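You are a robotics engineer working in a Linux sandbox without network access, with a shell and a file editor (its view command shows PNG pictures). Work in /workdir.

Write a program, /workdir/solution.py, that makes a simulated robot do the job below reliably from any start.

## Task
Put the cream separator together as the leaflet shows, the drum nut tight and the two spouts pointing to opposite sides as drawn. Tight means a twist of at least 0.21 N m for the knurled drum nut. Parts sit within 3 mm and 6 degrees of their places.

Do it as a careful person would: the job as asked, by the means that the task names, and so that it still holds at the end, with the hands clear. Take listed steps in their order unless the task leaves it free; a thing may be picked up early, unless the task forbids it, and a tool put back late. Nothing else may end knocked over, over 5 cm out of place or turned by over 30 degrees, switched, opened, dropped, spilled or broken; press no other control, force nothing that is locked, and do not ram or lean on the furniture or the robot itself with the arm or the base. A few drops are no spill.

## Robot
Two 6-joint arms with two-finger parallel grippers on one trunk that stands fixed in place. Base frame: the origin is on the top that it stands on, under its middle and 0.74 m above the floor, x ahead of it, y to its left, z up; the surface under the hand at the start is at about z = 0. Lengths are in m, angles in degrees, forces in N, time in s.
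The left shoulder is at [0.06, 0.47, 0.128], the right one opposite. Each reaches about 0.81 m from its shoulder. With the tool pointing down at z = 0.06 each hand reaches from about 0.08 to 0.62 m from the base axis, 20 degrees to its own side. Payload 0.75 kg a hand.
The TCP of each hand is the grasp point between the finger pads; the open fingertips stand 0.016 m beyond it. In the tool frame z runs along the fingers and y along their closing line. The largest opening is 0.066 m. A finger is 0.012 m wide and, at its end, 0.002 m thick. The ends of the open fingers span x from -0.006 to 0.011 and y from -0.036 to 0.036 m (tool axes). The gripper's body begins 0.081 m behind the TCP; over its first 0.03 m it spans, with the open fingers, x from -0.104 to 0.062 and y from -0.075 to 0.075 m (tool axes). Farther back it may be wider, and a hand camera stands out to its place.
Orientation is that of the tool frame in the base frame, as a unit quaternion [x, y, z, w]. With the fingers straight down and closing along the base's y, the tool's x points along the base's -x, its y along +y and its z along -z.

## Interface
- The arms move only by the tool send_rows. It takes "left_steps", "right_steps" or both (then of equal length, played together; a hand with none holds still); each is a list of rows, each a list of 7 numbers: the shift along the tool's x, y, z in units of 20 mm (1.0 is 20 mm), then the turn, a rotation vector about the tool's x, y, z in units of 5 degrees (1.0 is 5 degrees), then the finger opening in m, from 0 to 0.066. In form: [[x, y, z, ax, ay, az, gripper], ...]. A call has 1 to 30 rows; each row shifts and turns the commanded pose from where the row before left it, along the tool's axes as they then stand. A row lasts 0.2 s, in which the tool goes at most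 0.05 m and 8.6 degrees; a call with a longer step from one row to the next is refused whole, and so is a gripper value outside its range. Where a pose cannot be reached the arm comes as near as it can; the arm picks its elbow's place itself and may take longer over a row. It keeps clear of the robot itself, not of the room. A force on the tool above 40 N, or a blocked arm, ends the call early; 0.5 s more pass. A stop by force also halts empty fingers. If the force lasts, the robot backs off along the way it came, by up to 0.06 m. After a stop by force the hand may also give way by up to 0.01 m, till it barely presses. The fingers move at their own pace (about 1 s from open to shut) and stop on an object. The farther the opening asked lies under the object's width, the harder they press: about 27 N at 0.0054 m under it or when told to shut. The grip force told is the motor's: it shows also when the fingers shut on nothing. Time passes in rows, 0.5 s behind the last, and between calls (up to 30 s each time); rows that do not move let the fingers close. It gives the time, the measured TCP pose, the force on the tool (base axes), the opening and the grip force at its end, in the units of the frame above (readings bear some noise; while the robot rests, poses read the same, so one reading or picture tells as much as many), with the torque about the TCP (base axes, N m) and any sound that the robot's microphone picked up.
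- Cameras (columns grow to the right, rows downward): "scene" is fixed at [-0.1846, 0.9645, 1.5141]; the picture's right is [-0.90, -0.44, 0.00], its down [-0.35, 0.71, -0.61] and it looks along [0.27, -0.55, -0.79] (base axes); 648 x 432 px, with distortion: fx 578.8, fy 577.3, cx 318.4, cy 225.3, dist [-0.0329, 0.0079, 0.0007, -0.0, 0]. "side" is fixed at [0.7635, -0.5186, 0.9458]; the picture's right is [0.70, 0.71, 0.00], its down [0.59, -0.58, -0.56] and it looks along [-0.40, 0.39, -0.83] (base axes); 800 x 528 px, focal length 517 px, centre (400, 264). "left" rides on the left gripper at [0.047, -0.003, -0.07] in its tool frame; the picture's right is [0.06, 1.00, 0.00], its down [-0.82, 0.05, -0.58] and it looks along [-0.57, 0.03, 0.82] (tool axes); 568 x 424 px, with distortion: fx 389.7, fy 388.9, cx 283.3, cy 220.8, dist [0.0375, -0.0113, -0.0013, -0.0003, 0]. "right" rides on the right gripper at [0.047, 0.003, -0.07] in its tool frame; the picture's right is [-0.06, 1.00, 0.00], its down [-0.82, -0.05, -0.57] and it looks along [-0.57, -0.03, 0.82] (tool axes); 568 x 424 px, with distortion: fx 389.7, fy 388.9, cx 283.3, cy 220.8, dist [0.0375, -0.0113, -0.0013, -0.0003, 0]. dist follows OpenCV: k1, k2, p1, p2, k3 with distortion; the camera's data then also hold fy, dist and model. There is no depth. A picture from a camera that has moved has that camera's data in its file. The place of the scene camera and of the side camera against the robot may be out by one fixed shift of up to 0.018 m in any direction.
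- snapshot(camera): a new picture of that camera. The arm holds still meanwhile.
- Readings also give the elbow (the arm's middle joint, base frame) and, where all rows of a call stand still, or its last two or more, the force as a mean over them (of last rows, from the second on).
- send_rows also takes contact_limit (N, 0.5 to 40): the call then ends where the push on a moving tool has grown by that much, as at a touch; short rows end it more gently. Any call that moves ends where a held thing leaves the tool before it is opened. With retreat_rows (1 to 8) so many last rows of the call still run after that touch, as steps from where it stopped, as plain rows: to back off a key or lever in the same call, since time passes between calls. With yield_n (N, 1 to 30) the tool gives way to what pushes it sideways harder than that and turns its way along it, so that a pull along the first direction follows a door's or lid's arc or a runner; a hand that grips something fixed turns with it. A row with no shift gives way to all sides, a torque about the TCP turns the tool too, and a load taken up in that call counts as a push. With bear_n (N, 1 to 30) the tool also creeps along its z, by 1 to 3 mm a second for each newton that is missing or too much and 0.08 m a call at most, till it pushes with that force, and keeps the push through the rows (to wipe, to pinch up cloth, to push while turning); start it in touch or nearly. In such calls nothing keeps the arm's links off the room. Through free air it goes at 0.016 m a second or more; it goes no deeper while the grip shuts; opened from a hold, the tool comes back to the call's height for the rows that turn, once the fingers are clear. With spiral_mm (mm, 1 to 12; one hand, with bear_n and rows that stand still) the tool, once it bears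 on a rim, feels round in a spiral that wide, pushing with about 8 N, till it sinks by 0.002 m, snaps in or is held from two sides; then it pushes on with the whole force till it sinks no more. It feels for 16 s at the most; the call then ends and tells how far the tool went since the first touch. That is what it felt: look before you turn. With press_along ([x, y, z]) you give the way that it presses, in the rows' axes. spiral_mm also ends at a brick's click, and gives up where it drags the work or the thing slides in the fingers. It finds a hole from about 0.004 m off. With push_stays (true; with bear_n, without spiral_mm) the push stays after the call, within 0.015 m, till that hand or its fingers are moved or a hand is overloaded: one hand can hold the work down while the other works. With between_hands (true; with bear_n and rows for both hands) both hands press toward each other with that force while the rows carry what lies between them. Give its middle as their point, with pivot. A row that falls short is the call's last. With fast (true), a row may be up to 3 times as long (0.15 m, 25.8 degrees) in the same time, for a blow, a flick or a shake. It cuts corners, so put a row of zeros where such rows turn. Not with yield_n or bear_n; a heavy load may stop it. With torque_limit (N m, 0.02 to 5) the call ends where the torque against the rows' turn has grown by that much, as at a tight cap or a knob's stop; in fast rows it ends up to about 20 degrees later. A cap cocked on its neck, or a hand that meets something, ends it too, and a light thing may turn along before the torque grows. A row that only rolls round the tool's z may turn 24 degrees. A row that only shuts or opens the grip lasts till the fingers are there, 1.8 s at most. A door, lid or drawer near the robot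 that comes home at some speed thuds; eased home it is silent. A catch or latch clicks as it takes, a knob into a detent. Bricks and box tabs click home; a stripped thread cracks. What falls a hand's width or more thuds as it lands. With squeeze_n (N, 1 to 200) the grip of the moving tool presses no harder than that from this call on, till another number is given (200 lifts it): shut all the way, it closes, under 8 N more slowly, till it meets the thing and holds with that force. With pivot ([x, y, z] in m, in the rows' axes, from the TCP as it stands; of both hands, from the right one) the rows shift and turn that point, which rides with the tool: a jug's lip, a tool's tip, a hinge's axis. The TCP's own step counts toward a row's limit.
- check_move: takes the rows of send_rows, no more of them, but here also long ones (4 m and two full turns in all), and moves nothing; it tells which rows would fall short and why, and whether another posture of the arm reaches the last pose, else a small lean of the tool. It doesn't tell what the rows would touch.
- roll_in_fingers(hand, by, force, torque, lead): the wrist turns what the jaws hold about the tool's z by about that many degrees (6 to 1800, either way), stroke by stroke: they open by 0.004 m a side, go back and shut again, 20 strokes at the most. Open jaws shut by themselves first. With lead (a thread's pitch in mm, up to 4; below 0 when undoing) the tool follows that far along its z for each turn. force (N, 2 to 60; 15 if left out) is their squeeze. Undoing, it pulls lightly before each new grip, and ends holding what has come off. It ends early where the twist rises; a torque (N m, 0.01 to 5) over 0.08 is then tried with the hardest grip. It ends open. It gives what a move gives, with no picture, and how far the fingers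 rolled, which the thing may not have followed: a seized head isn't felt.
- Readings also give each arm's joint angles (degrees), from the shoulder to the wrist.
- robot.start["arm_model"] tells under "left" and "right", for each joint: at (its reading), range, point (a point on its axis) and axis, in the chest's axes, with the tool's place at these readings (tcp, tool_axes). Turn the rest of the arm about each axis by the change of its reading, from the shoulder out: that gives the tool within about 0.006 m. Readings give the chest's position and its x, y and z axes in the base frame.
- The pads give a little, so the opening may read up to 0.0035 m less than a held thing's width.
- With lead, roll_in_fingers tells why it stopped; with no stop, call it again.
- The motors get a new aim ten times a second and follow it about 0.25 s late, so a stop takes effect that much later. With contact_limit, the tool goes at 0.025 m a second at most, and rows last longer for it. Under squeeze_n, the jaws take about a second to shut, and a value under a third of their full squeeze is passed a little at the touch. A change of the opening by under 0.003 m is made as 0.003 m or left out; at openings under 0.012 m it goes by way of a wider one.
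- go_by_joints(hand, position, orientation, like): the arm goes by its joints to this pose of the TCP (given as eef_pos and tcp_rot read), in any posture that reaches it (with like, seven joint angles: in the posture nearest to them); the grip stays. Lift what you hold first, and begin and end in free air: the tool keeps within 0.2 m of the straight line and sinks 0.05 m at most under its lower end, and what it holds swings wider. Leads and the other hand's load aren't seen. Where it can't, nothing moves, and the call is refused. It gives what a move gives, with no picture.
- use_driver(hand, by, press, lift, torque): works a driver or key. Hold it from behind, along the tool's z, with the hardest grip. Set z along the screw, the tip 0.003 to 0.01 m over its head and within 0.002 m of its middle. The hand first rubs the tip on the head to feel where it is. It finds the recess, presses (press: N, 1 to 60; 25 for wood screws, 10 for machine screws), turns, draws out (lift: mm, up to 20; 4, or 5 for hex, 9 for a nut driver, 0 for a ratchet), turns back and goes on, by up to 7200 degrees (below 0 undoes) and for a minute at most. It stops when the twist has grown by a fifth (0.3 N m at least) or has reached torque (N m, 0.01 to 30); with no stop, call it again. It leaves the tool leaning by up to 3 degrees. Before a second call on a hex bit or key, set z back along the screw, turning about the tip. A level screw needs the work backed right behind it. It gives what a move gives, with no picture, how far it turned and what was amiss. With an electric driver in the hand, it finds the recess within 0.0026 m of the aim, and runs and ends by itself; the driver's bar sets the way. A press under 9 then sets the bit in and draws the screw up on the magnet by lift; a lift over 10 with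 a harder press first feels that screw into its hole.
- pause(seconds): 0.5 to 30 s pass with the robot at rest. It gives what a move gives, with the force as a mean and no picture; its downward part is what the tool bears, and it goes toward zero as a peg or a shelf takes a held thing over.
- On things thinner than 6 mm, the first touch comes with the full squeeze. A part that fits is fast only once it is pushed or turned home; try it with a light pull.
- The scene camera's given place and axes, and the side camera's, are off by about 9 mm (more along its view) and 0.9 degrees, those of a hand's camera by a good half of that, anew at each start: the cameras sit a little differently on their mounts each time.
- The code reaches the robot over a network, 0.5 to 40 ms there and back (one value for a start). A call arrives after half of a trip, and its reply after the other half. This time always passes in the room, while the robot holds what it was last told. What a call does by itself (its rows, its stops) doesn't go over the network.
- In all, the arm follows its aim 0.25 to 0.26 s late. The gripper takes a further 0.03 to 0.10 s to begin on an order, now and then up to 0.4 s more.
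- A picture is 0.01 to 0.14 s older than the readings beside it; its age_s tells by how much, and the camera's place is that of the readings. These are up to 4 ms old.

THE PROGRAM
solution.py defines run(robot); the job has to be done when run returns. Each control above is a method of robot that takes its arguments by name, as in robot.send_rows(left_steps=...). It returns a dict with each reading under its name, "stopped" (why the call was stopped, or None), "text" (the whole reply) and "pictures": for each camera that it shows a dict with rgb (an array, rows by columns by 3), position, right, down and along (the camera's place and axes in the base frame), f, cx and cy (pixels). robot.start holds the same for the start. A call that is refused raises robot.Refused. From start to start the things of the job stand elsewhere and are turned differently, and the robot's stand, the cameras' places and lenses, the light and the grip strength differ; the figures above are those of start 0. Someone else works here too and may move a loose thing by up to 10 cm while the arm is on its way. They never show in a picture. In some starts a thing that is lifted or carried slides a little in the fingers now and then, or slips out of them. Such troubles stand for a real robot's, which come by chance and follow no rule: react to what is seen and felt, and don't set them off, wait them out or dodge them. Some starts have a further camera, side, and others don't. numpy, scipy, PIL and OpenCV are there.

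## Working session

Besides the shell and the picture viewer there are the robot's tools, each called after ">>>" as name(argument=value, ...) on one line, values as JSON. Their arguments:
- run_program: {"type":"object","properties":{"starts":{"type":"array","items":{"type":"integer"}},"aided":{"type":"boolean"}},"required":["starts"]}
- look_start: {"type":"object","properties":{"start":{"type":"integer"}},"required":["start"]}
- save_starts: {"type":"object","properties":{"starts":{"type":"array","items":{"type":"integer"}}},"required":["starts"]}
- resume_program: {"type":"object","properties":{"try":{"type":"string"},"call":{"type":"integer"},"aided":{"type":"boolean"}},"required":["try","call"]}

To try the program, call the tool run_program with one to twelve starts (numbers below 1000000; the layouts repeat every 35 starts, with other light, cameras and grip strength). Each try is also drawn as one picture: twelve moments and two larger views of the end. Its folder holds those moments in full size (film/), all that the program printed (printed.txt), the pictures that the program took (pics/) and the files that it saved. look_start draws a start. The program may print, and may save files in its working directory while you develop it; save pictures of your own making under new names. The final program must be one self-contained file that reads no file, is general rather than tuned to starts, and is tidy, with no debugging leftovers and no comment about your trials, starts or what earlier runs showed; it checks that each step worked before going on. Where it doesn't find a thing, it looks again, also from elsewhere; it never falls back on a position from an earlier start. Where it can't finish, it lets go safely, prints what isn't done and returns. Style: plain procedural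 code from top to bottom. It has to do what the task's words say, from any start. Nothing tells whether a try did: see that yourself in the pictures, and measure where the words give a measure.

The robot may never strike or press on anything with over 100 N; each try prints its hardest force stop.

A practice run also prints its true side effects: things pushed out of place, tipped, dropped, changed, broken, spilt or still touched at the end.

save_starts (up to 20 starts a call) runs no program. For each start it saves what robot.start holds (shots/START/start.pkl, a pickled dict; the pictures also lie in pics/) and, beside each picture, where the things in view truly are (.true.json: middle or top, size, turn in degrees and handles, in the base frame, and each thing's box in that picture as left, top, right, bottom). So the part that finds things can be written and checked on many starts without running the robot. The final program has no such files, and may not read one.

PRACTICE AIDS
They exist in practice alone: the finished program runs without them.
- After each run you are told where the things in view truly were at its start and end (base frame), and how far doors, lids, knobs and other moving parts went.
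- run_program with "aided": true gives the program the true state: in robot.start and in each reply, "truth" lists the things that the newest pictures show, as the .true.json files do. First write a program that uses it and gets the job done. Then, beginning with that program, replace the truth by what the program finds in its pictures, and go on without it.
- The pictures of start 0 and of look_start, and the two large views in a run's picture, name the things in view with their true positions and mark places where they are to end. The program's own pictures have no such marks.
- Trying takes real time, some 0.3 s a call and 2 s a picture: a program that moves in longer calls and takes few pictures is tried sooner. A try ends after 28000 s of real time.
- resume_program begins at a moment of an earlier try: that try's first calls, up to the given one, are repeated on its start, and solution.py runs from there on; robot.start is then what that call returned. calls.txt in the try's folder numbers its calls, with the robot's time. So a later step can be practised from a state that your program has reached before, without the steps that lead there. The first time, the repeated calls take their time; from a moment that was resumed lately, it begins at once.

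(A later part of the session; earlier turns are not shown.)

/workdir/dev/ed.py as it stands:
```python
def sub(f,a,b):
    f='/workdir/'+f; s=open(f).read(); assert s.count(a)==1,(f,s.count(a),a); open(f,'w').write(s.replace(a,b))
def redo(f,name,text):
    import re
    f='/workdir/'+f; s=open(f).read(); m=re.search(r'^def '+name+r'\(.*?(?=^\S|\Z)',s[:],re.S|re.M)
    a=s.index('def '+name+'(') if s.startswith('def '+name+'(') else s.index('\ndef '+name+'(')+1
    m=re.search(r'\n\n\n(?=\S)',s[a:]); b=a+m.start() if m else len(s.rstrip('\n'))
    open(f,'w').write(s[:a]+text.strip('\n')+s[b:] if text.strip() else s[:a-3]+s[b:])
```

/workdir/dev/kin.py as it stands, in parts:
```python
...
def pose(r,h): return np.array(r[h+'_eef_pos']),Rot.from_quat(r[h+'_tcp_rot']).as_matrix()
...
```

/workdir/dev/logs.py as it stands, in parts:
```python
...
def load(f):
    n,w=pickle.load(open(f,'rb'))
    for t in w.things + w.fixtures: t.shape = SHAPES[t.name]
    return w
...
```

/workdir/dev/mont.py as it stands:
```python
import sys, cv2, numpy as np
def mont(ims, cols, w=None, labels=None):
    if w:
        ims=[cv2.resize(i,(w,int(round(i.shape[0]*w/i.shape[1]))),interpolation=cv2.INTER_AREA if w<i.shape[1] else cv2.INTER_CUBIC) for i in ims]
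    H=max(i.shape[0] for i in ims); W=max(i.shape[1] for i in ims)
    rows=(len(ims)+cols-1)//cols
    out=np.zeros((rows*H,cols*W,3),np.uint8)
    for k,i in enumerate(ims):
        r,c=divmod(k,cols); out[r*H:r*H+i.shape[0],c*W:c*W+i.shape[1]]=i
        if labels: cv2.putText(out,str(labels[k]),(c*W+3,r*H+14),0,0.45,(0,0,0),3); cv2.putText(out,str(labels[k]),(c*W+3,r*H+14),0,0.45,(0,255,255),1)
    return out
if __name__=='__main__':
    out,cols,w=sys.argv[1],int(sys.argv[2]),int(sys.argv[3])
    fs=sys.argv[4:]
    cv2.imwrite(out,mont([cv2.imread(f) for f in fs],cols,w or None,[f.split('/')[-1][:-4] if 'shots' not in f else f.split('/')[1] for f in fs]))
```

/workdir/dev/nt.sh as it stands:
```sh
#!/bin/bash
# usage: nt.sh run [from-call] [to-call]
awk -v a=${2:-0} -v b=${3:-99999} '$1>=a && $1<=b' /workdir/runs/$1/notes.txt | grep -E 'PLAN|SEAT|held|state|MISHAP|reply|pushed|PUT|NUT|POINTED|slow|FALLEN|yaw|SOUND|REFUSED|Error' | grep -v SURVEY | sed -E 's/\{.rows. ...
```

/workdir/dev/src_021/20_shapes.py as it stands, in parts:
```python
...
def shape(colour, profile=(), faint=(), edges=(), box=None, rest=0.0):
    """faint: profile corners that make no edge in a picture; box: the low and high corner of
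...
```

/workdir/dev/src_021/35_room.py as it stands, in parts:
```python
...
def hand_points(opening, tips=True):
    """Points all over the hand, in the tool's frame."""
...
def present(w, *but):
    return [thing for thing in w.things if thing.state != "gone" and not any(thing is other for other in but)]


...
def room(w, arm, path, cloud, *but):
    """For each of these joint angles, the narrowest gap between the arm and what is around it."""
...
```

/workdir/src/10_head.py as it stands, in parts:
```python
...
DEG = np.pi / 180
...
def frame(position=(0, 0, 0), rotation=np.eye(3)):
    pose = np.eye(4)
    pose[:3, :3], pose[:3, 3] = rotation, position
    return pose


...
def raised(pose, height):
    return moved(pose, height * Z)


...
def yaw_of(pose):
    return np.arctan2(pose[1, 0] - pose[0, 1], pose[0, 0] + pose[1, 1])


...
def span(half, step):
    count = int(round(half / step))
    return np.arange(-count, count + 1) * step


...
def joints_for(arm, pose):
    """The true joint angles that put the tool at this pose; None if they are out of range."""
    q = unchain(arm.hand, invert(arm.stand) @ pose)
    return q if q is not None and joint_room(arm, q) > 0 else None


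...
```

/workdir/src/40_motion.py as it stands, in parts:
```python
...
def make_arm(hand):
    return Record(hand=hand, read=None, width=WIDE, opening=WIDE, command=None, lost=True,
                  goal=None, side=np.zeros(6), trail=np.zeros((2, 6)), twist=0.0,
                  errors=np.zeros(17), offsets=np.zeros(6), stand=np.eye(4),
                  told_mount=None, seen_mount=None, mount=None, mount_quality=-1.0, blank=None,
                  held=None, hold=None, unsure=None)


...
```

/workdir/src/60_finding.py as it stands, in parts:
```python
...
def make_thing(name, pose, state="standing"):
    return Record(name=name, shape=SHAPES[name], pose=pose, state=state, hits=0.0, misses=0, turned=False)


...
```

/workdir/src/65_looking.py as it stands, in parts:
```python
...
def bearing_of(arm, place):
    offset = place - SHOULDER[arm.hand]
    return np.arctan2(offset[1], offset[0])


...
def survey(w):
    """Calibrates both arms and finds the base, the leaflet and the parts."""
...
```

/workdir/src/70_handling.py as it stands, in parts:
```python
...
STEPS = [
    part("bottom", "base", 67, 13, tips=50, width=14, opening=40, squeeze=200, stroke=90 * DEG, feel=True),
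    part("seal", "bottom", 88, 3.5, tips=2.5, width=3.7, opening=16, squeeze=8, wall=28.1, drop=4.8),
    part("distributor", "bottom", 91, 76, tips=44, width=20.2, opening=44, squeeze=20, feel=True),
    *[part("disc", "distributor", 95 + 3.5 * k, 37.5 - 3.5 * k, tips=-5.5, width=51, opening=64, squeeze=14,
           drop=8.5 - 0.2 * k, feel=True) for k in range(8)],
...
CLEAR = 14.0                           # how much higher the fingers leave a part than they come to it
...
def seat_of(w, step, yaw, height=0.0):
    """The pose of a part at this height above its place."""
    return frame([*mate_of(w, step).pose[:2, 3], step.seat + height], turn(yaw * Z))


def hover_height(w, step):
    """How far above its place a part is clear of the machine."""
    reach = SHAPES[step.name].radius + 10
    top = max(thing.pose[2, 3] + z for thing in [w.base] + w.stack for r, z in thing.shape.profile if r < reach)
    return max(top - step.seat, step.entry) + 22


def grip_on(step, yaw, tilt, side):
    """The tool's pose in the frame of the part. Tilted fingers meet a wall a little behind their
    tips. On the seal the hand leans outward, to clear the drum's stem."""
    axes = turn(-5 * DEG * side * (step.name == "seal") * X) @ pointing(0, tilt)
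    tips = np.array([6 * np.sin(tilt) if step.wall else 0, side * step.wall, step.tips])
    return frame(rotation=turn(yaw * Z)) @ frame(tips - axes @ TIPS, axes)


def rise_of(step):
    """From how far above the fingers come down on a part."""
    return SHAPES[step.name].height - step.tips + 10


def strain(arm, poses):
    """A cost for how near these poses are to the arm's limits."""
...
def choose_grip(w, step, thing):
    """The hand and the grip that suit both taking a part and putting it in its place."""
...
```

View /workdir/dev/v/a.png

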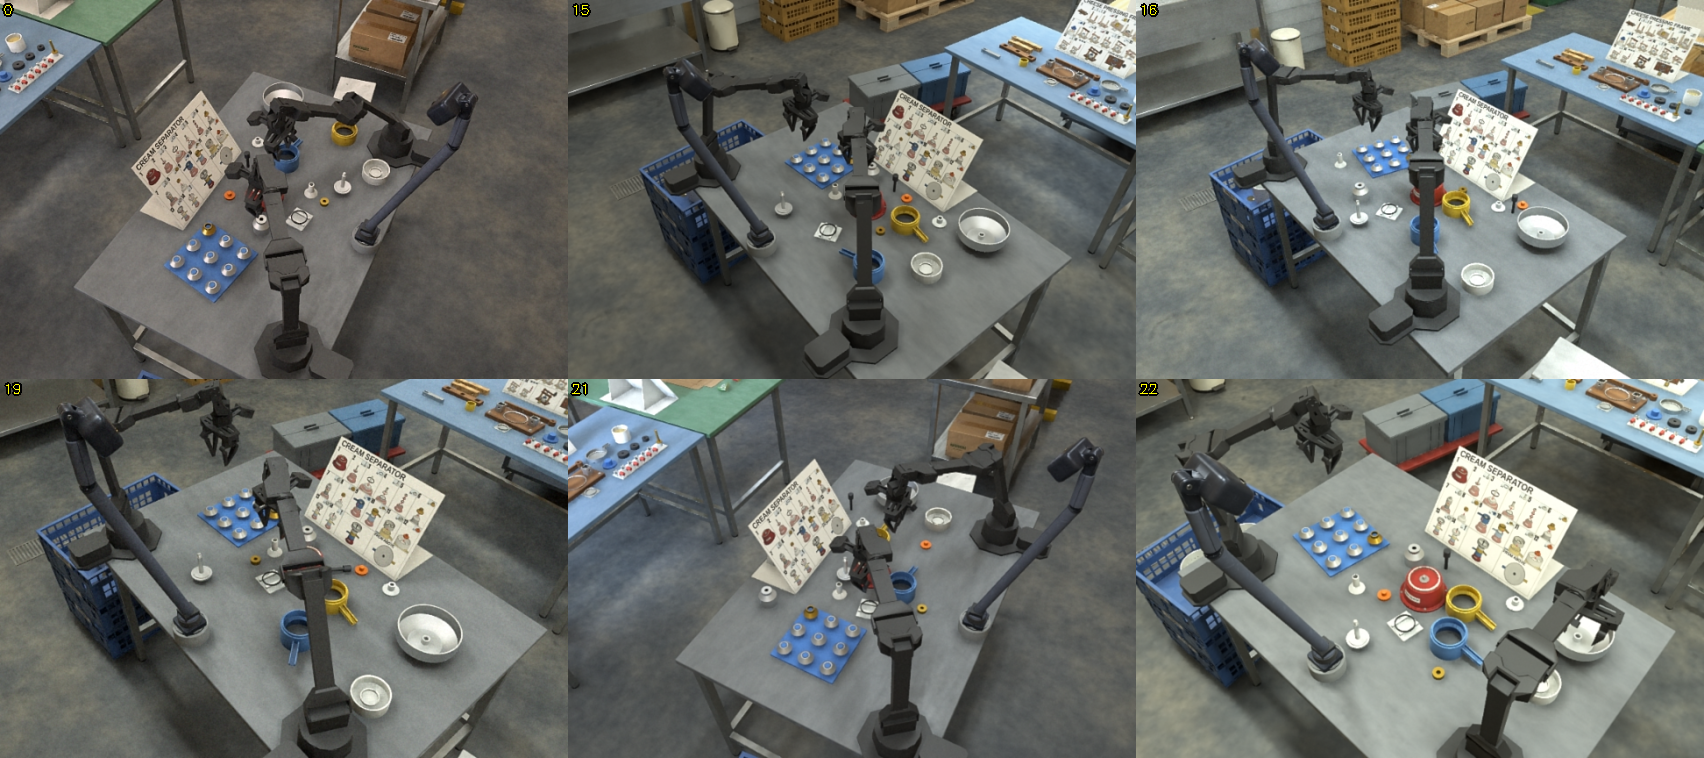

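```bash
cd /workdir; cat > dev/feas.py <<'E'
import sys; sys.path.insert(0,'/workdir/dev')
from logs import *
def feas(f):
    w=load(f); vars(w).setdefault('placed',None); out=[]
    for h,a in w.arms.items():
        for k,v in vars(make_arm(h)).items(): vars(a).setdefault(k,v)
    for step in STEPS:
        known=sorted([t for t in present(w) if t.name==step.name and t.state=='standing'],key=lambda t:t.pose[0,3])
        plan=None
        for t in known:
            plan=choose_grip(w,step,t)
            if plan: break
        if not plan:
            out.append(f'**{step.name} NONE {[t.pose[:2,3].round() for t in known]}**')
            if not known: continue
            t=known[0]
        else:
            w.working=plan.arm
            if plan.cost>6: out.append(f'{step.name} {plan.arm.hand[0]} t{plan.tilt/DEG:.0f} c{plan.cost:.1f}')
        if t.shape.rest: w.fixtures.append(make_thing("seal stand" if step.name == "seal" else "peg", frame([*t.pose[:2, 3], 0])))
        t.state='seated'; t.pose=seat_of(w,step,step.yaw or 0); w.stack.append(t)
    print(f.split('/')[-3], w.base.pose[:2,3].round(), ' | '.join(out), flush=True)
for f in sys.argv[1:]: feas(f)
E
ls runs/*/ck/*survey.pkl | wc -l; F=($(ls runs/*/ck/*survey.pkl)); (time python dev/feas.py ${F[@]:0:13}) > /tmp/a.txt 2>&1 & python dev/feas.py ${F[@]:13} > /tmp/b.txt 2>&1; wait; cat /tmp/a.txt /tmp/b.txt; grep -E 'PLAN float' /tmp/fake16/notes.txt | head -1;  grep SURVEY /tmp/fake16/notes.txt
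```

```text
26
012_start0 [409. -21.] seal r t49 c14.2 | skim spout r t21 c26.8
016_start0 [410. -22.] seal r t49 c14.2 | skim spout r t21 c28.1
016_start13 [408. -73.] seal l t49 c14.1 | disc l t35 c6.3 | disc l t35 c6.1 | disc l t35 c6.1 | disc l t35 c6.3 | disc l t35 c6.1 | disc l t35 c6.0 | skim spout r t7 c17.3
017_start0 [409. -20.] seal r t49 c14.2 | skim spout r t21 c28.1
017_start13 [408. -73.] seal l t49 c14.1 | disc l t35 c6.4 | disc l t35 c6.1 | disc l t35 c6.0 | disc l t35 c6.1 | disc l t35 c6.4 | disc l t35 c6.1 | disc l t35 c6.1 | skim spout r t7 c17.4
017_start16 [411. -75.] seal l t49 c14.4 | distributor l t42 c8.2 | disc l t35 c6.2 | disc l t35 c6.3 | disc l t35 c6.3 | disc l t35 c6.3 | disc l t35 c6.4 | disc l t35 c6.3 | disc l t35 c6.6 | disc l t35 c6.0 | top disc l t35 c6.2 | skim spout r t7 c18.1 | **float NONE [array([ 636., -354.])]**
017_start30 [411. -71.] seal l t49 c14.5 | disc l t35 c6.7 | disc l t35 c6.4 | disc l t35 c6.1 | disc l t35 c6.4 | disc l t35 c6.1 | disc l t35 c6.3 | skim spout r t7 c18.1
019_start10 [412. -74.] seal l t49 c14.8 | distributor r t35 c6.6 | disc l t35 c7.0 | disc l t35 c6.2 | disc l t35 c6.0 | disc l t35 c6.3 | disc l t35 c6.1 | disc l t35 c6.4 | skim spout r t7 c18.3
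019_start3 [408.  31.] seal l t49 c14.6 | nut r t42 c9.4 | **skim spout NONE [array([ 217., -187.])]** | tap r t49 c6.6
019_start4 [414. -67.] seal r t49 c14.2 | disc l t35 c6.5 | disc l t35 c6.2 | disc l t35 c6.0 | disc l t35 c6.1 | disc l t35 c6.4 | disc l t35 c6.3 | disc l t35 c6.7 | skim spout r t7 c18.6
019_start5 [409. -70.] bottom l t49 c7.8 | seal l t49 c13.6 | disc l t35 c6.2 | disc l t35 c6.1 | skim spout r t7 c17.9 | float l t35 c7.5 | tap r t49 c6.3
019_start6 [415. -66.] seal r t49 c14.8 | disc l t35 c6.5 | disc l t35 c6.1 | disc l t35 c6.0 | disc l t35 c6.2 | disc l t35 c6.2 | disc l t35 c6.4 | skim spout r t7 c19.0 | float r t42 c8.0
019_start7 [411. -75.] seal l t49 c14.2 | disc l t35 c6.8 | disc l t35 c6.3 | disc l t35 c6.1 | disc l t35 c6.5 | disc l t35 c6.3 | disc l t35 c6.2 | skim spout r t7 c17.3 | float l t42 c8.4 | tap r t49 c6.3

real	1m38.402s
user	1m36.810s
sys	0m0.099s
019_start8 [414. -71.] seal l t49 c14.3 | disc l t35 c6.5 | disc l t35 c6.2 | disc l t35 c6.1 | disc l t35 c6.2 | disc l t35 c6.5 | disc l t35 c6.2 | disc l t35 c6.2 | skim spout r t7 c19.3 | float l t42 c8.0
019_start9 [411. -70.] seal l t49 c14.1 | disc l t35 c6.7 | disc l t35 c6.4 | disc l t35 c6.0 | skim spout r t7 c18.7
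020_start11 [420. -20.] seal r t49 c14.3 | distributor l t35 c6.6 | nut r t28 c6.4 | skim spout r t21 c29.1 | float l t35 c6.4
020_start14 [410. -67.] seal l t49 c14.2 | distributor l t42 c6.8 | disc l t35 c6.1 | disc l t35 c6.3 | disc l t35 c6.1 | disc l t35 c6.0 | hood l t42 c6.1 | skim spout r t7 c18.9 | float l t35 c8.4
020_start15 [408. -69.] seal l t49 c14.4 | disc l t35 c6.7 | disc l t35 c6.4 | disc l t35 c6.4 | disc l t35 c6.1 | skim spout r t7 c17.8
Traceback (most recent call last):
  File "/workdir/dev/feas.py", line 23, in <module>
    for f in sys.argv[1:]: feas(f)
                           ~~~~^^^
  File "/workdir/dev/feas.py", line 11, in feas
    plan=choose_grip(w,step,t)
  File "<string>", line 1445, in choose_grip
  File "<string>", line 1396, in seat_of
  File "<string>", line 1391, in mate_of
StopIteration
248 411 PLAN float [ 638. -349.    0.] None cpu 0.49
46 71 SURVEY 18 missing [] base [412. -72.] h0.4|holder [ 561. -298.] h2.9|float [ 638. -349.] h1.8|nut [ 530. -139.] h4.9|cream spout [ 435. -198.] h3.1 yaw -104|tap [ 582. -348.] h1.6|bowl [ 553. -503.] h1.8|top disc [505. 151.] h1.9|disc [523. 230.] h2.1|disc [427. 169.] h1.4|disc [349. 185.] h3.1|disc [365. 264.] h3.8|disc [444. 247.] h2.3|disc [540. 309.] h2.1|disc [460. 326.] h2.4|distributor [262. 326.] h2.0|hood [201.  85.] h3.5|bottom [116. -30.] h2.9|seal [232. -56.] h1.9 yaw -153|chamber [ 237. -508.] h1.7|disc [382. 342.] h1.9|skim spout [ 247. -240.] h1.4 yaw -113 leaflet [598. -70.] 0
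```

```bash
cd /workdir; python - <<'E'
import sys; sys.path.insert(0,'dev')
from ed import *
sub('dev/feas.py',"            if not known: continue\n            t=known[0]","            t=known[0] if known else make_thing(step.name,frame())")
E
F=($(ls runs/*/ck/*survey.pkl)); python dev/feas.py ${F[@]:18:4} > /tmp/a.txt 2>&1 & python dev/feas.py ${F[@]:22} > /tmp/b.txt 2>&1; wait; cat /tmp/a.txt /tmp/b.txt | sed -E 's/(top )?disc [lr] t35 c6.. \| //g'; grep SURVEY runs/019_start3/notes.txt runs/017_start16/notes.txt; python - <<'E'
import json
L=json.load(open('/workdir/dev/layouts.json')); print(L['16'])
E
```

```text
020_start17 [407.  32.] seal r t49 c14.4 | **skim spout NONE [array([ 297., -164.])]** | **chamber NONE []** | float r t42 c6.3
020_start19 [414. -19.] seal r t49 c14.1 | distributor l t35 c6.5 | skim spout r t21 c28.3 | **tap NONE []**
020_start20 [408.  32.] seal l t49 c15.3 | nut l t35 c7.0 | skim spout l t21 c27.3 | float l t35 c6.5 | tap r t49 c6.0
020_start21 [417. -76.] seal l t49 c14.4 | distributor r t35 c6.6 | disc l t35 c7.0 | top disc l t42 c6.3 | skim spout r t7 c18.4
020_start22 [359. -21.] seal r t49 c15.0 | skim spout r t7 c19.7 | tap l t49 c9.8
020_start23 [413. -69.] seal l t49 c14.1 | skim spout r t7 c18.1
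020_start24 [413. -20.] seal r t49 c14.3 | skim spout r t21 c28.1 | float l t49 c35.9
020_start26 [361. -16.] seal r t49 c15.5 | skim spout r t7 c21.3 | tap l t42 c6.4
runs/019_start3/notes.txt:49 97 SURVEY 20 missing [] base [408.  31.] h0.0 yaw 0|bowl [ 575. -410.] h2.0|hood [521. -12.] h2.0|holder [ 560. -194.] h2.2|cream spout [ 384. -218.] h2.2 yaw 92|bottom [397. 129.] h1.6|skim spout [ 217. -187.] h2.5 yaw -175|seal [284.  95.] h4.8 yaw -30|chamber [ 340. -340.] h2.5|tap [ 231. -284.] h2.2|float [264.  -4.] h3.2|distributor [153.  55.] h3.3|disc [408. 362.] h3.5|top disc [383. 286.] h1.9|disc [306. 311.] h1.9|disc [230. 336.] h2.5|disc [332. 387.] h2.9|disc [255. 412.] h2.8|disc [357. 463.] h2.9|disc [433. 438.] h2.8|disc [280. 488.] h1.5|nut [ 151. -309.] h1.9 leaflet [598.  32.] 0
runs/017_start16/notes.txt:45 92 SURVEY 18 missing [] base [411. -75.] h0.5 yaw -1|cream spout [ 434. -203.] h3.2 yaw -105|nut [ 529. -142.] h4.0|tap [ 582. -354.] h1.5|bowl [ 551. -508.] h2.8|holder [ 560. -302.] h1.8|skim spout [ 247. -244.] h1.6 yaw -113|top disc [509. 147.] h1.7|disc [431. 165.] h1.8|disc [352. 182.] h1.9|disc [449. 243.] h2.5|disc [527. 226.] h1.8|disc [370. 261.] h1.8|disc [545. 304.] h1.8|disc [388. 339.] h3.4|distributor [267. 324.] h2.4|chamber [ 234. -513.] h1.6|hood [203.  83.] h2.1|disc [466. 322.] h2.6|bottom [117. -31.] h2.5|float [ 636. -354.] h1.5|seal [233. -59.] h1.3 yaw -154 leaflet [602. -78.] 0
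{'things': [['bottom', 116.0, -29.0, -82.0], ['seal', 232.0, -55.0, 27.0], ['distributor', 262.0, 326.0, 96.0], ['disc', 382.0, 342.0, -102.0], ['disc', 365.0, 264.0, -102.0], ['disc', 349.0, 185.0, -102.0], ['disc', 460.0, 325.0, -102.0], ['disc', 444.0, 247.0, -102.0], ['disc', 427.0, 169.0, -102.0], ['disc', 539.0, 308.0, -102.0], ['disc', 522.0, 230.0, -102.0], ['top disc', 505.0, 152.0, -102.0], ['hood', 201.0, 86.0, -158.0], ['skim spout', 247.17471428601715, -239.8665247265794, -112.0], ['cream spout', 434.4116189658319, -197.60741064560528, -105.0], ['chamber', 237.0, -509.0, -2.0], ['base', 411.3, -71.9, 0], ['nut', 529.4, -138.5, 0], ['float', 637.9, -349.6, 0], ['tap', 583.2, -349.7, 0], ['bowl', 553.9, -503.9, 0], ['holder', 561.0, -297.9, 0]], 'leaflet': [600.2590452462529, -71.88551640695526, 0]}
```

```bash
cd /workdir; cat > /tmp/t.py <<'E'
import sys; sys.path.insert(0,'/workdir/dev')
from logs import *
def upto(f,name):
    w=load(f)
    for step in STEPS:
        t=sorted([t for t in present(w) if t.name==step.name and t.state=='standing'],key=lambda t:t.pose[0,3])
        t=t[0] if t else make_thing(step.name,frame())
        if step.name==name: return w,step,t
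        t.state='seated'; t.pose=seat_of(w,step,step.yaw or 0); w.stack.append(t)
w,step,t=upto(glob.glob('runs/017_start16/ck/*survey.pkl')[0],'float')
arm=w.arms['right']
for tilt in (0,7,14,21,28,35,42,49):
    row=[]
    for yaw in range(-90,91,15):
        g=grip_on(step,yaw*DEG,tilt*DEG,0); poses=[raised(t.pose@g,h) for h in (0,rise_of(step))]
        s=strain(arm,poses)
        row.append('   --   ' if s==np.inf else '%3.0f/%4.1f'%(s,room(w,arm,[joints_for(arm,p) for p in poses],np.vstack([hand_points(o,False) for o in (step.opening,step.width)]),t).min()))
    print(tilt,' '.join(row))
for run in ('019_start3','020_start17'):
  w,step,t=upto(glob.glob(f'runs/{run}/ck/*survey.pkl')[0],'skim spout'); print(run,t.pose[:2,3],yaw_of(t.pose)/DEG)
  hover = max(hover_height(w, step), step.drop + rise_of(step) + CLEAR)
  for arm in w.arms.values():
    b=bearing_of(arm,w.base.pose[:3,3]); print(arm.hand,b/DEG)
    for tilt in (7,14,21,28,35):
      for side in (-1,1):
        row=[]
        for yaw in b+span(60,15)*DEG:
            poses=[seat_of(w,step,0,h)@grip_on(step,yaw,tilt*DEG,side) for h in (0,hover)]
            s=strain(arm,poses)
            p=[raised(t.pose@grip_on(step,yaw-90*DEG,tilt*DEG,side),h) for h in (0,rise_of(step))]; s2=strain(arm,p)
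            row.append(('   --   ' if s==np.inf else '%3.0f/%4.1f'%(s,room(w,arm,[joints_for(arm,p) for p in poses],hand_points(step.width+9,False),t).min()))+('x' if s2==np.inf else 'o'))
        print(tilt,side,' '.join(row))
E
python /tmp/t.py
```

```text
0    --       --       --       --       --       --       --       --       --       --       --       --       --   
7    --       --      4/-5.0   2/-5.0   1/-3.0   1/ 0.0   0/ 1.5   0/ 1.2   1/-3.0   1/-5.0   2/-5.0   3/-5.0   5/-5.0
14    --      6/-5.0   2/-5.0   0/-5.0   0/-5.0   0/-5.0   0/-3.6   0/-5.0   0/-5.0   0/-5.0   0/-5.0   1/-5.0   3/-5.0
21    --      6/-5.0   1/-5.0   0/-5.0   0/-5.0   0/-5.0   0/-5.0   0/-5.0   0/-5.0   0/-5.0   0/-5.0   0/-5.0   2/-5.0
28    --      6/-5.0   1/-5.0   1/-5.0   0/-5.0   0/-5.0   0/-5.0   0/-5.0   0/-5.0   0/-5.0   0/-5.0   1/-5.0   2/-5.0
35    --       --      1/-5.0   1/-5.0   1/-5.0   0/-5.0   0/-5.0   0/-5.0   0/-5.0   1/-5.0   1/-5.0   1/-5.0   2/ 0.0
42    --       --      1/-5.0   1/-5.0   1/-5.0   1/-5.0   2/-2.0    --      1/-5.0   1/-5.0   1/-5.0   1/-5.0   2/ 0.0
49    --       --      1/-5.0   1/-5.0   2/-5.0   2/-5.0    --       --      3/-5.0   2/-5.0   1/-5.0   1/-1.5   2/ 0.0
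019_start3 [ 217.14 -187.04] -175.1303213328475
left -51.622201550848025
7 -1    --   x    --   x    --   x    --   x    --   x    --   x    --   x    --   x    --   x
7 1    --   x    --   x    --   x    --   x    --   x    --   x    --   x    --   x    --   x
14 -1   5/ 3.5x   4/ 3.5x   5/ 3.5x    --   x    --   x    --   x    --   x    --   x    --   x
14 1    --   x    --   x    --   x    --   x    --   x    --   x   5/ 3.5x   4/ 3.5x   5/ 3.5x
21 -1   1/ 3.2x   0/ 3.2x   0/ 3.2x   0/ 3.2x   2/ 3.2x    --   x    --   x    --   x    --   x
21 1    --   x    --   x    --   x    --   x   2/ 3.2x   0/ 3.2x   0/ 3.2x   0/ 3.2x   1/ 3.2x
28 -1   1/ 2.6x   0/ 2.6x   0/ 2.6x   0/ 2.6x   0/ 2.6x   0/ 2.6x   6/ 2.6x    --   x    --   x
28 1    --   x    --   x   5/ 2.6x   0/ 2.6x   0/ 2.6x   0/ 2.6x   0/ 2.6x   0/ 2.6x   1/ 2.6x
35 -1   1/ 2.5x   1/ 2.5x   0/ 2.5x   0/ 2.5x   0/ 2.5x   0/ 2.5x   1/ 2.5x    --   x    --   x
35 1    --   o    --   x   1/ 2.5x   0/ 2.5x   0/ 2.5x   0/ 2.5x   0/ 2.5x   1/ 2.5x   1/ 2.5x
right 55.21770634432809
7 -1    --   o    --   o    --   o    --   o    --   o    --   o    --   o    --   o    --   o
7 1    --   o    --   o    --   o    --   o    --   o    --   o    --   o    --   o    --   o
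14 -1    --   o    --   o    --   o    --   o    --   o    --   o    --   o    --   o    --   o
14 1    --   o    --   o    --   o    --   o    --   o    --   o    --   o    --   o    --   x
21 -1    --   o    --   o    --   o    --   o    --   o    --   o    --   o    --   o    --   o
21 1    --   o    --   o    --   o    --   o    --   o    --   o    --   o    --   o    --   x
28 -1    --   o    --   o   3/ 2.6o   4/ 2.6o    --   o    --   o    --   o    --   o    --   o
28 1    --   o    --   o    --   o    --   o    --   o   4/ 2.6o   3/ 2.6o    --   o    --   x
35 -1   6/ 2.5o   1/ 2.5o   0/ 2.5o   0/ 2.5o   0/ 2.5o   4/ 2.5o    --   o    --   o    --   o
35 1    --   o    --   o    --   o   4/ 2.5o   1/ 2.5o   0/ 2.5o   0/ 2.5o   1/ 2.5o   5/ 2.5x
020_start17 [ 296.74 -163.87] -92.26294991598252
left -51.59274051563747
7 -1    --   x    --   x    --   x    --   x    --   x    --   x    --   x    --   x    --   x
7 1    --   x    --   x    --   x    --   x    --   x    --   x    --   x    --   x    --   x
14 -1   4/ 3.5x   3/ 3.5x   4/ 3.5x    --   x    --   x    --   x    --   x    --   x    --   x
14 1    --   x    --   x    --   x    --   x    --   x    --   x   4/ 3.5x   3/ 3.5x   4/ 3.5x
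21 -1   1/ 3.2x   0/ 3.2x   0/ 3.2x   0/ 3.2x   1/ 3.2x    --   x    --   x    --   x    --   x
21 1    --   x    --   x    --   x    --   x   1/ 3.2x   0/ 3.2x   0/ 3.2x   0/ 3.2x   1/ 3.2x
28 -1   1/ 2.6x   0/ 2.6x   0/ 2.6x   0/ 2.6x   0/ 2.6x   0/ 2.6x   4/ 2.6x    --   x    --   x
28 1    --   x    --   x   4/ 2.6x   0/ 2.6x   0/ 2.6x   0/ 2.6x   0/ 2.6x   0/ 2.6x   1/ 2.6x
35 -1   1/ 2.5x   1/ 2.5x   0/ 2.5x   0/ 2.5x   0/ 2.5x   0/ 2.5x   0/ 2.5x    --   x    --   x
35 1    --   x    --   x   0/ 2.5x   0/ 2.5x   0/ 2.5x   0/ 2.5x   0/ 2.5x   1/ 2.5x   1/ 2.5x
right 55.30140359214486
7 -1    --   o    --   o    --   o    --   o    --   x    --   x    --   o    --   o    --   o
7 1    --   o    --   o    --   o    --   x    --   x    --   o    --   o    --   o    --   o
14 -1    --   o    --   o    --   o    --   o    --   x    --   x    --   o    --   o    --   o
14 1    --   o    --   o    --   o    --   x    --   x    --   o    --   o    --   o    --   o
21 -1    --   o    --   o    --   o    --   o    --   x    --   x    --   o    --   o    --   o
21 1    --   o    --   o    --   o    --   x    --   x    --   o    --   o    --   o    --   o
28 -1    --   o   6/ 2.6o   3/ 2.6o   4/ 2.6o    --   x    --   x    --   o    --   o    --   o
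28 1    --   o    --   o    --   o    --   x    --   x   4/ 2.6o   3/ 2.6o   5/ 2.6o    --   o
35 -1   5/ 2.5o   1/ 2.5o   0/ 2.5o   0/ 2.5o   0/ 2.5x   4/ 2.5x    --   o    --   o    --   o
35 1    --   o    --   o    --   o   4/ 2.5x   0/ 2.5x   0/ 2.5o   0/ 2.5o   1/ 2.5o   5/ 2.5o
```

```bash
cd /workdir; ls runs/018_start0/vw | tr '\n' ' ' | cut -c1-900; echo; dev/nt.sh 018_start0 170 215; ls runs/020_start23/vw | tr '\n' ' '; dev/nt.sh 020_start23 50 75; grep -h "reply" runs/0{19,20}*/notes.txt | grep -v "spiral\|first touch" | cut -c1-200 | head -20
```

```text
0069.png 0071.png 0079.png 0081.png 0083.png 0093.png 0095.png 0097.png 0102.png 0118.png 0120.png 0122.png 0140.png 0142.png 0157.png 0159.png 0174.png 0177.png 0179.png 0181.png 0189.png 0191.png 0196.png 0208.png 0210.png 0212.png 0217.png 0230.png 

174 419 SEAT distributor True 91 [-0.4 -0.4 91.3] free [-0.3 -0.4 91.3] lean [-0.2 -0.3]
174 419 PLAN disc [352. 240. 21.] ('left', 'tilt', 28, 'pick', -75, 'place', -55, 'cost', 6.0)
184 439 reply send_rows stopped in row 4 (left hand): the held thing left the tool; the commanded pose is now the measured one
184 439 MISHAP stopped in row 4 (left hand): the held thing left the tool; the commanded pose is now the measured one
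186 442 PLAN disc [366. 320. 21.] ('left', 'tilt', 28, 'pick', 0, 'place', -55, 'cost', 5.4)
196 460 held left q 0.8 share 0.9 change [0.5 -0.2 -2.0] [-0.5 0.3 -0.3] fit-hold [-0.2 1. 0.0] lean [-0.2 -0.5] w 49.7
201 471 state lower [43. 8.7] [0.0 -0.0 34.9] yaw -54.4 lean [-0.0 0.1] F [1.6, -0.8, 3.5]
202 472 state lower [34.3 5.9] [0.1 -0.0 28.5] yaw -54.4 lean [-0.0 0.2] F [1.0, -1.2, 2.9]
203 474 state lower [28.4 6.] [0.3 0.2 23.0] yaw -54.5 lean [-0.0 0.2] F [1.3, -1.5, 3.8]
204 475 state lower [22.4 18.5] [0.5 0.1 5.0] yaw -54.3 lean [0.1 0.2] F [0.5, -2.2, 5.6]
208 480 SEAT disc True 93.0 [-1.4 0.5 95.6] free [-1.3 0.2 95.7] lean [-0.6 2.4]
208 480 PLAN disc [380. 399. 21.] ('left', 'tilt', 28, 'pick', -45, 'place', -45, 'cost', 5.8)
0008.png 0010.png 0012.png 0014.png 0016.png 0019.png 0021.png 0023.png 0025.png 0027.png 0029.png 0031.png 0034.png 0036.png 0039.png 0041.png 0043.png 0045.png 0047.png 0049.png 0051.png 0061.png 0063.png 0065.png 0067.png 0069.png 0071.png 0073.png 0075.png 56 102 reply send_rows stopped in row 11 (right hand): the held thing left the tool; the commanded pose is now the measured one
56 102 MISHAP stopped in row 11 (right hand): the held thing left the tool; the commanded pose is now the measured one
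75 132 MISHAP the skim spout is not found
144 291   reply send_rows stopped in row 2 (right hand): it sank and bears again, or is held from two sides; the commanded pose is now the measured one
267 492   reply send_rows stopped in row 2 (left hand): it sank and bears again, or is held from two sides; the commanded pose is now the measured one
52 103   reply send_rows stopped in row 3 (right hand): the force on the tool changed by as much as was asked; the commanded pose now lies on the row's line, as far along as the tool got
58 109   reply send_rows stopped in row 4 (right hand): the force on the tool changed by as much as was asked; the commanded pose now lies on the row's line, as far along as the tool got
65 119   reply send_rows stopped in row 4 (right hand): the force on the tool changed by as much as was asked; the commanded pose now lies on the row's line, as far along as the tool got
98 190   reply send_rows stopped in row 2 (right hand): the force on the tool changed by as much as was asked; the commanded pose now lies on the row's line, as far along as the tool got
167 330   reply send_rows stopped in row 2 (left hand): it sank and bears again, or is held from two sides; the commanded pose is now the measured one
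172 317   reply send_rows stopped in row 2 (right hand): it sank and bears again, or is held from two sides; the commanded pose is now the measured one
195 374   reply send_rows stopped in row 2 (right hand): it sank and bears again, or is held from two sides; the commanded pose is now the measured one
247 514   reply send_rows stopped in row 17 (right hand): the held thing left the tool; the commanded pose is now the measured one
228 488   reply send_rows stopped in row 10 (right hand): the held thing left the tool; the commanded pose is now the measured one
314 611   reply send_rows stopped in row 14 (left hand): the held thing left the tool; the commanded pose is now the measured one
152 271   reply send_rows stopped in row 7 (right hand): the held thing left the tool; the commanded pose is now the measured one
186 339   reply send_rows stopped in row 1 (left hand): the held thing left the tool; the commanded pose is now the measured one
56 102   reply send_rows stopped in row 11 (right hand): the held thing left the tool; the commanded pose is now the measured one
```

```bash
cd /workdir; grep -H "reply.*held thing left" runs/0*/notes.txt | cut -c1-130; python dev/mont.py dev/v/a.png 3 568 runs/018_start0/vw/{0181,0189,0191}.png runs/020_start23/vw/{0061,0063,0065}.png; for r in runs/0{16,17,18,19,20}_*; do echo -n "$(basename $r): $(grep -c 'CHECKPOINT hold' $r/notes.txt)  "; done
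```

```text
runs/018_start0/notes.txt:184 439   reply send_rows stopped in row 4 (left hand): the held thing left the tool; the commanded pose
runs/020_start11/notes.txt:247 514   reply send_rows stopped in row 17 (right hand): the held thing left the tool; the commanded p
runs/020_start15/notes.txt:228 488   reply send_rows stopped in row 10 (right hand): the held thing left the tool; the commanded p
runs/020_start17/notes.txt:314 611   reply send_rows stopped in row 14 (left hand): the held thing left the tool; the commanded po
runs/020_start19/notes.txt:152 271   reply send_rows stopped in row 7 (right hand): the held thing left the tool; the commanded po
runs/020_start19/notes.txt:186 339   reply send_rows stopped in row 1 (left hand): the held thing left the tool; the commanded pos
runs/020_start23/notes.txt:56 102   reply send_rows stopped in row 11 (right hand): the held thing left the tool; the commanded po
016_start0: 1  016_start13: 2  017_start0: 2  017_start13: 2  017_start16: 3  017_start30: 1  018_start0: 4  019_start10: 6  019_start3: 12  019_start4: 12  019_start5: 1  019_start6: 0  019_start7: 12  019_start8: 6  019_start9: 6  020_start11: 4  020_start12: 0  020_start14: 2  020_start15: 4  020_start17: 4  020_start19: 5  020_start20: 6  020_start21: 6  020_start22: 7  020_start23: 1  020_start24: 5  020_start26: 4  
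```

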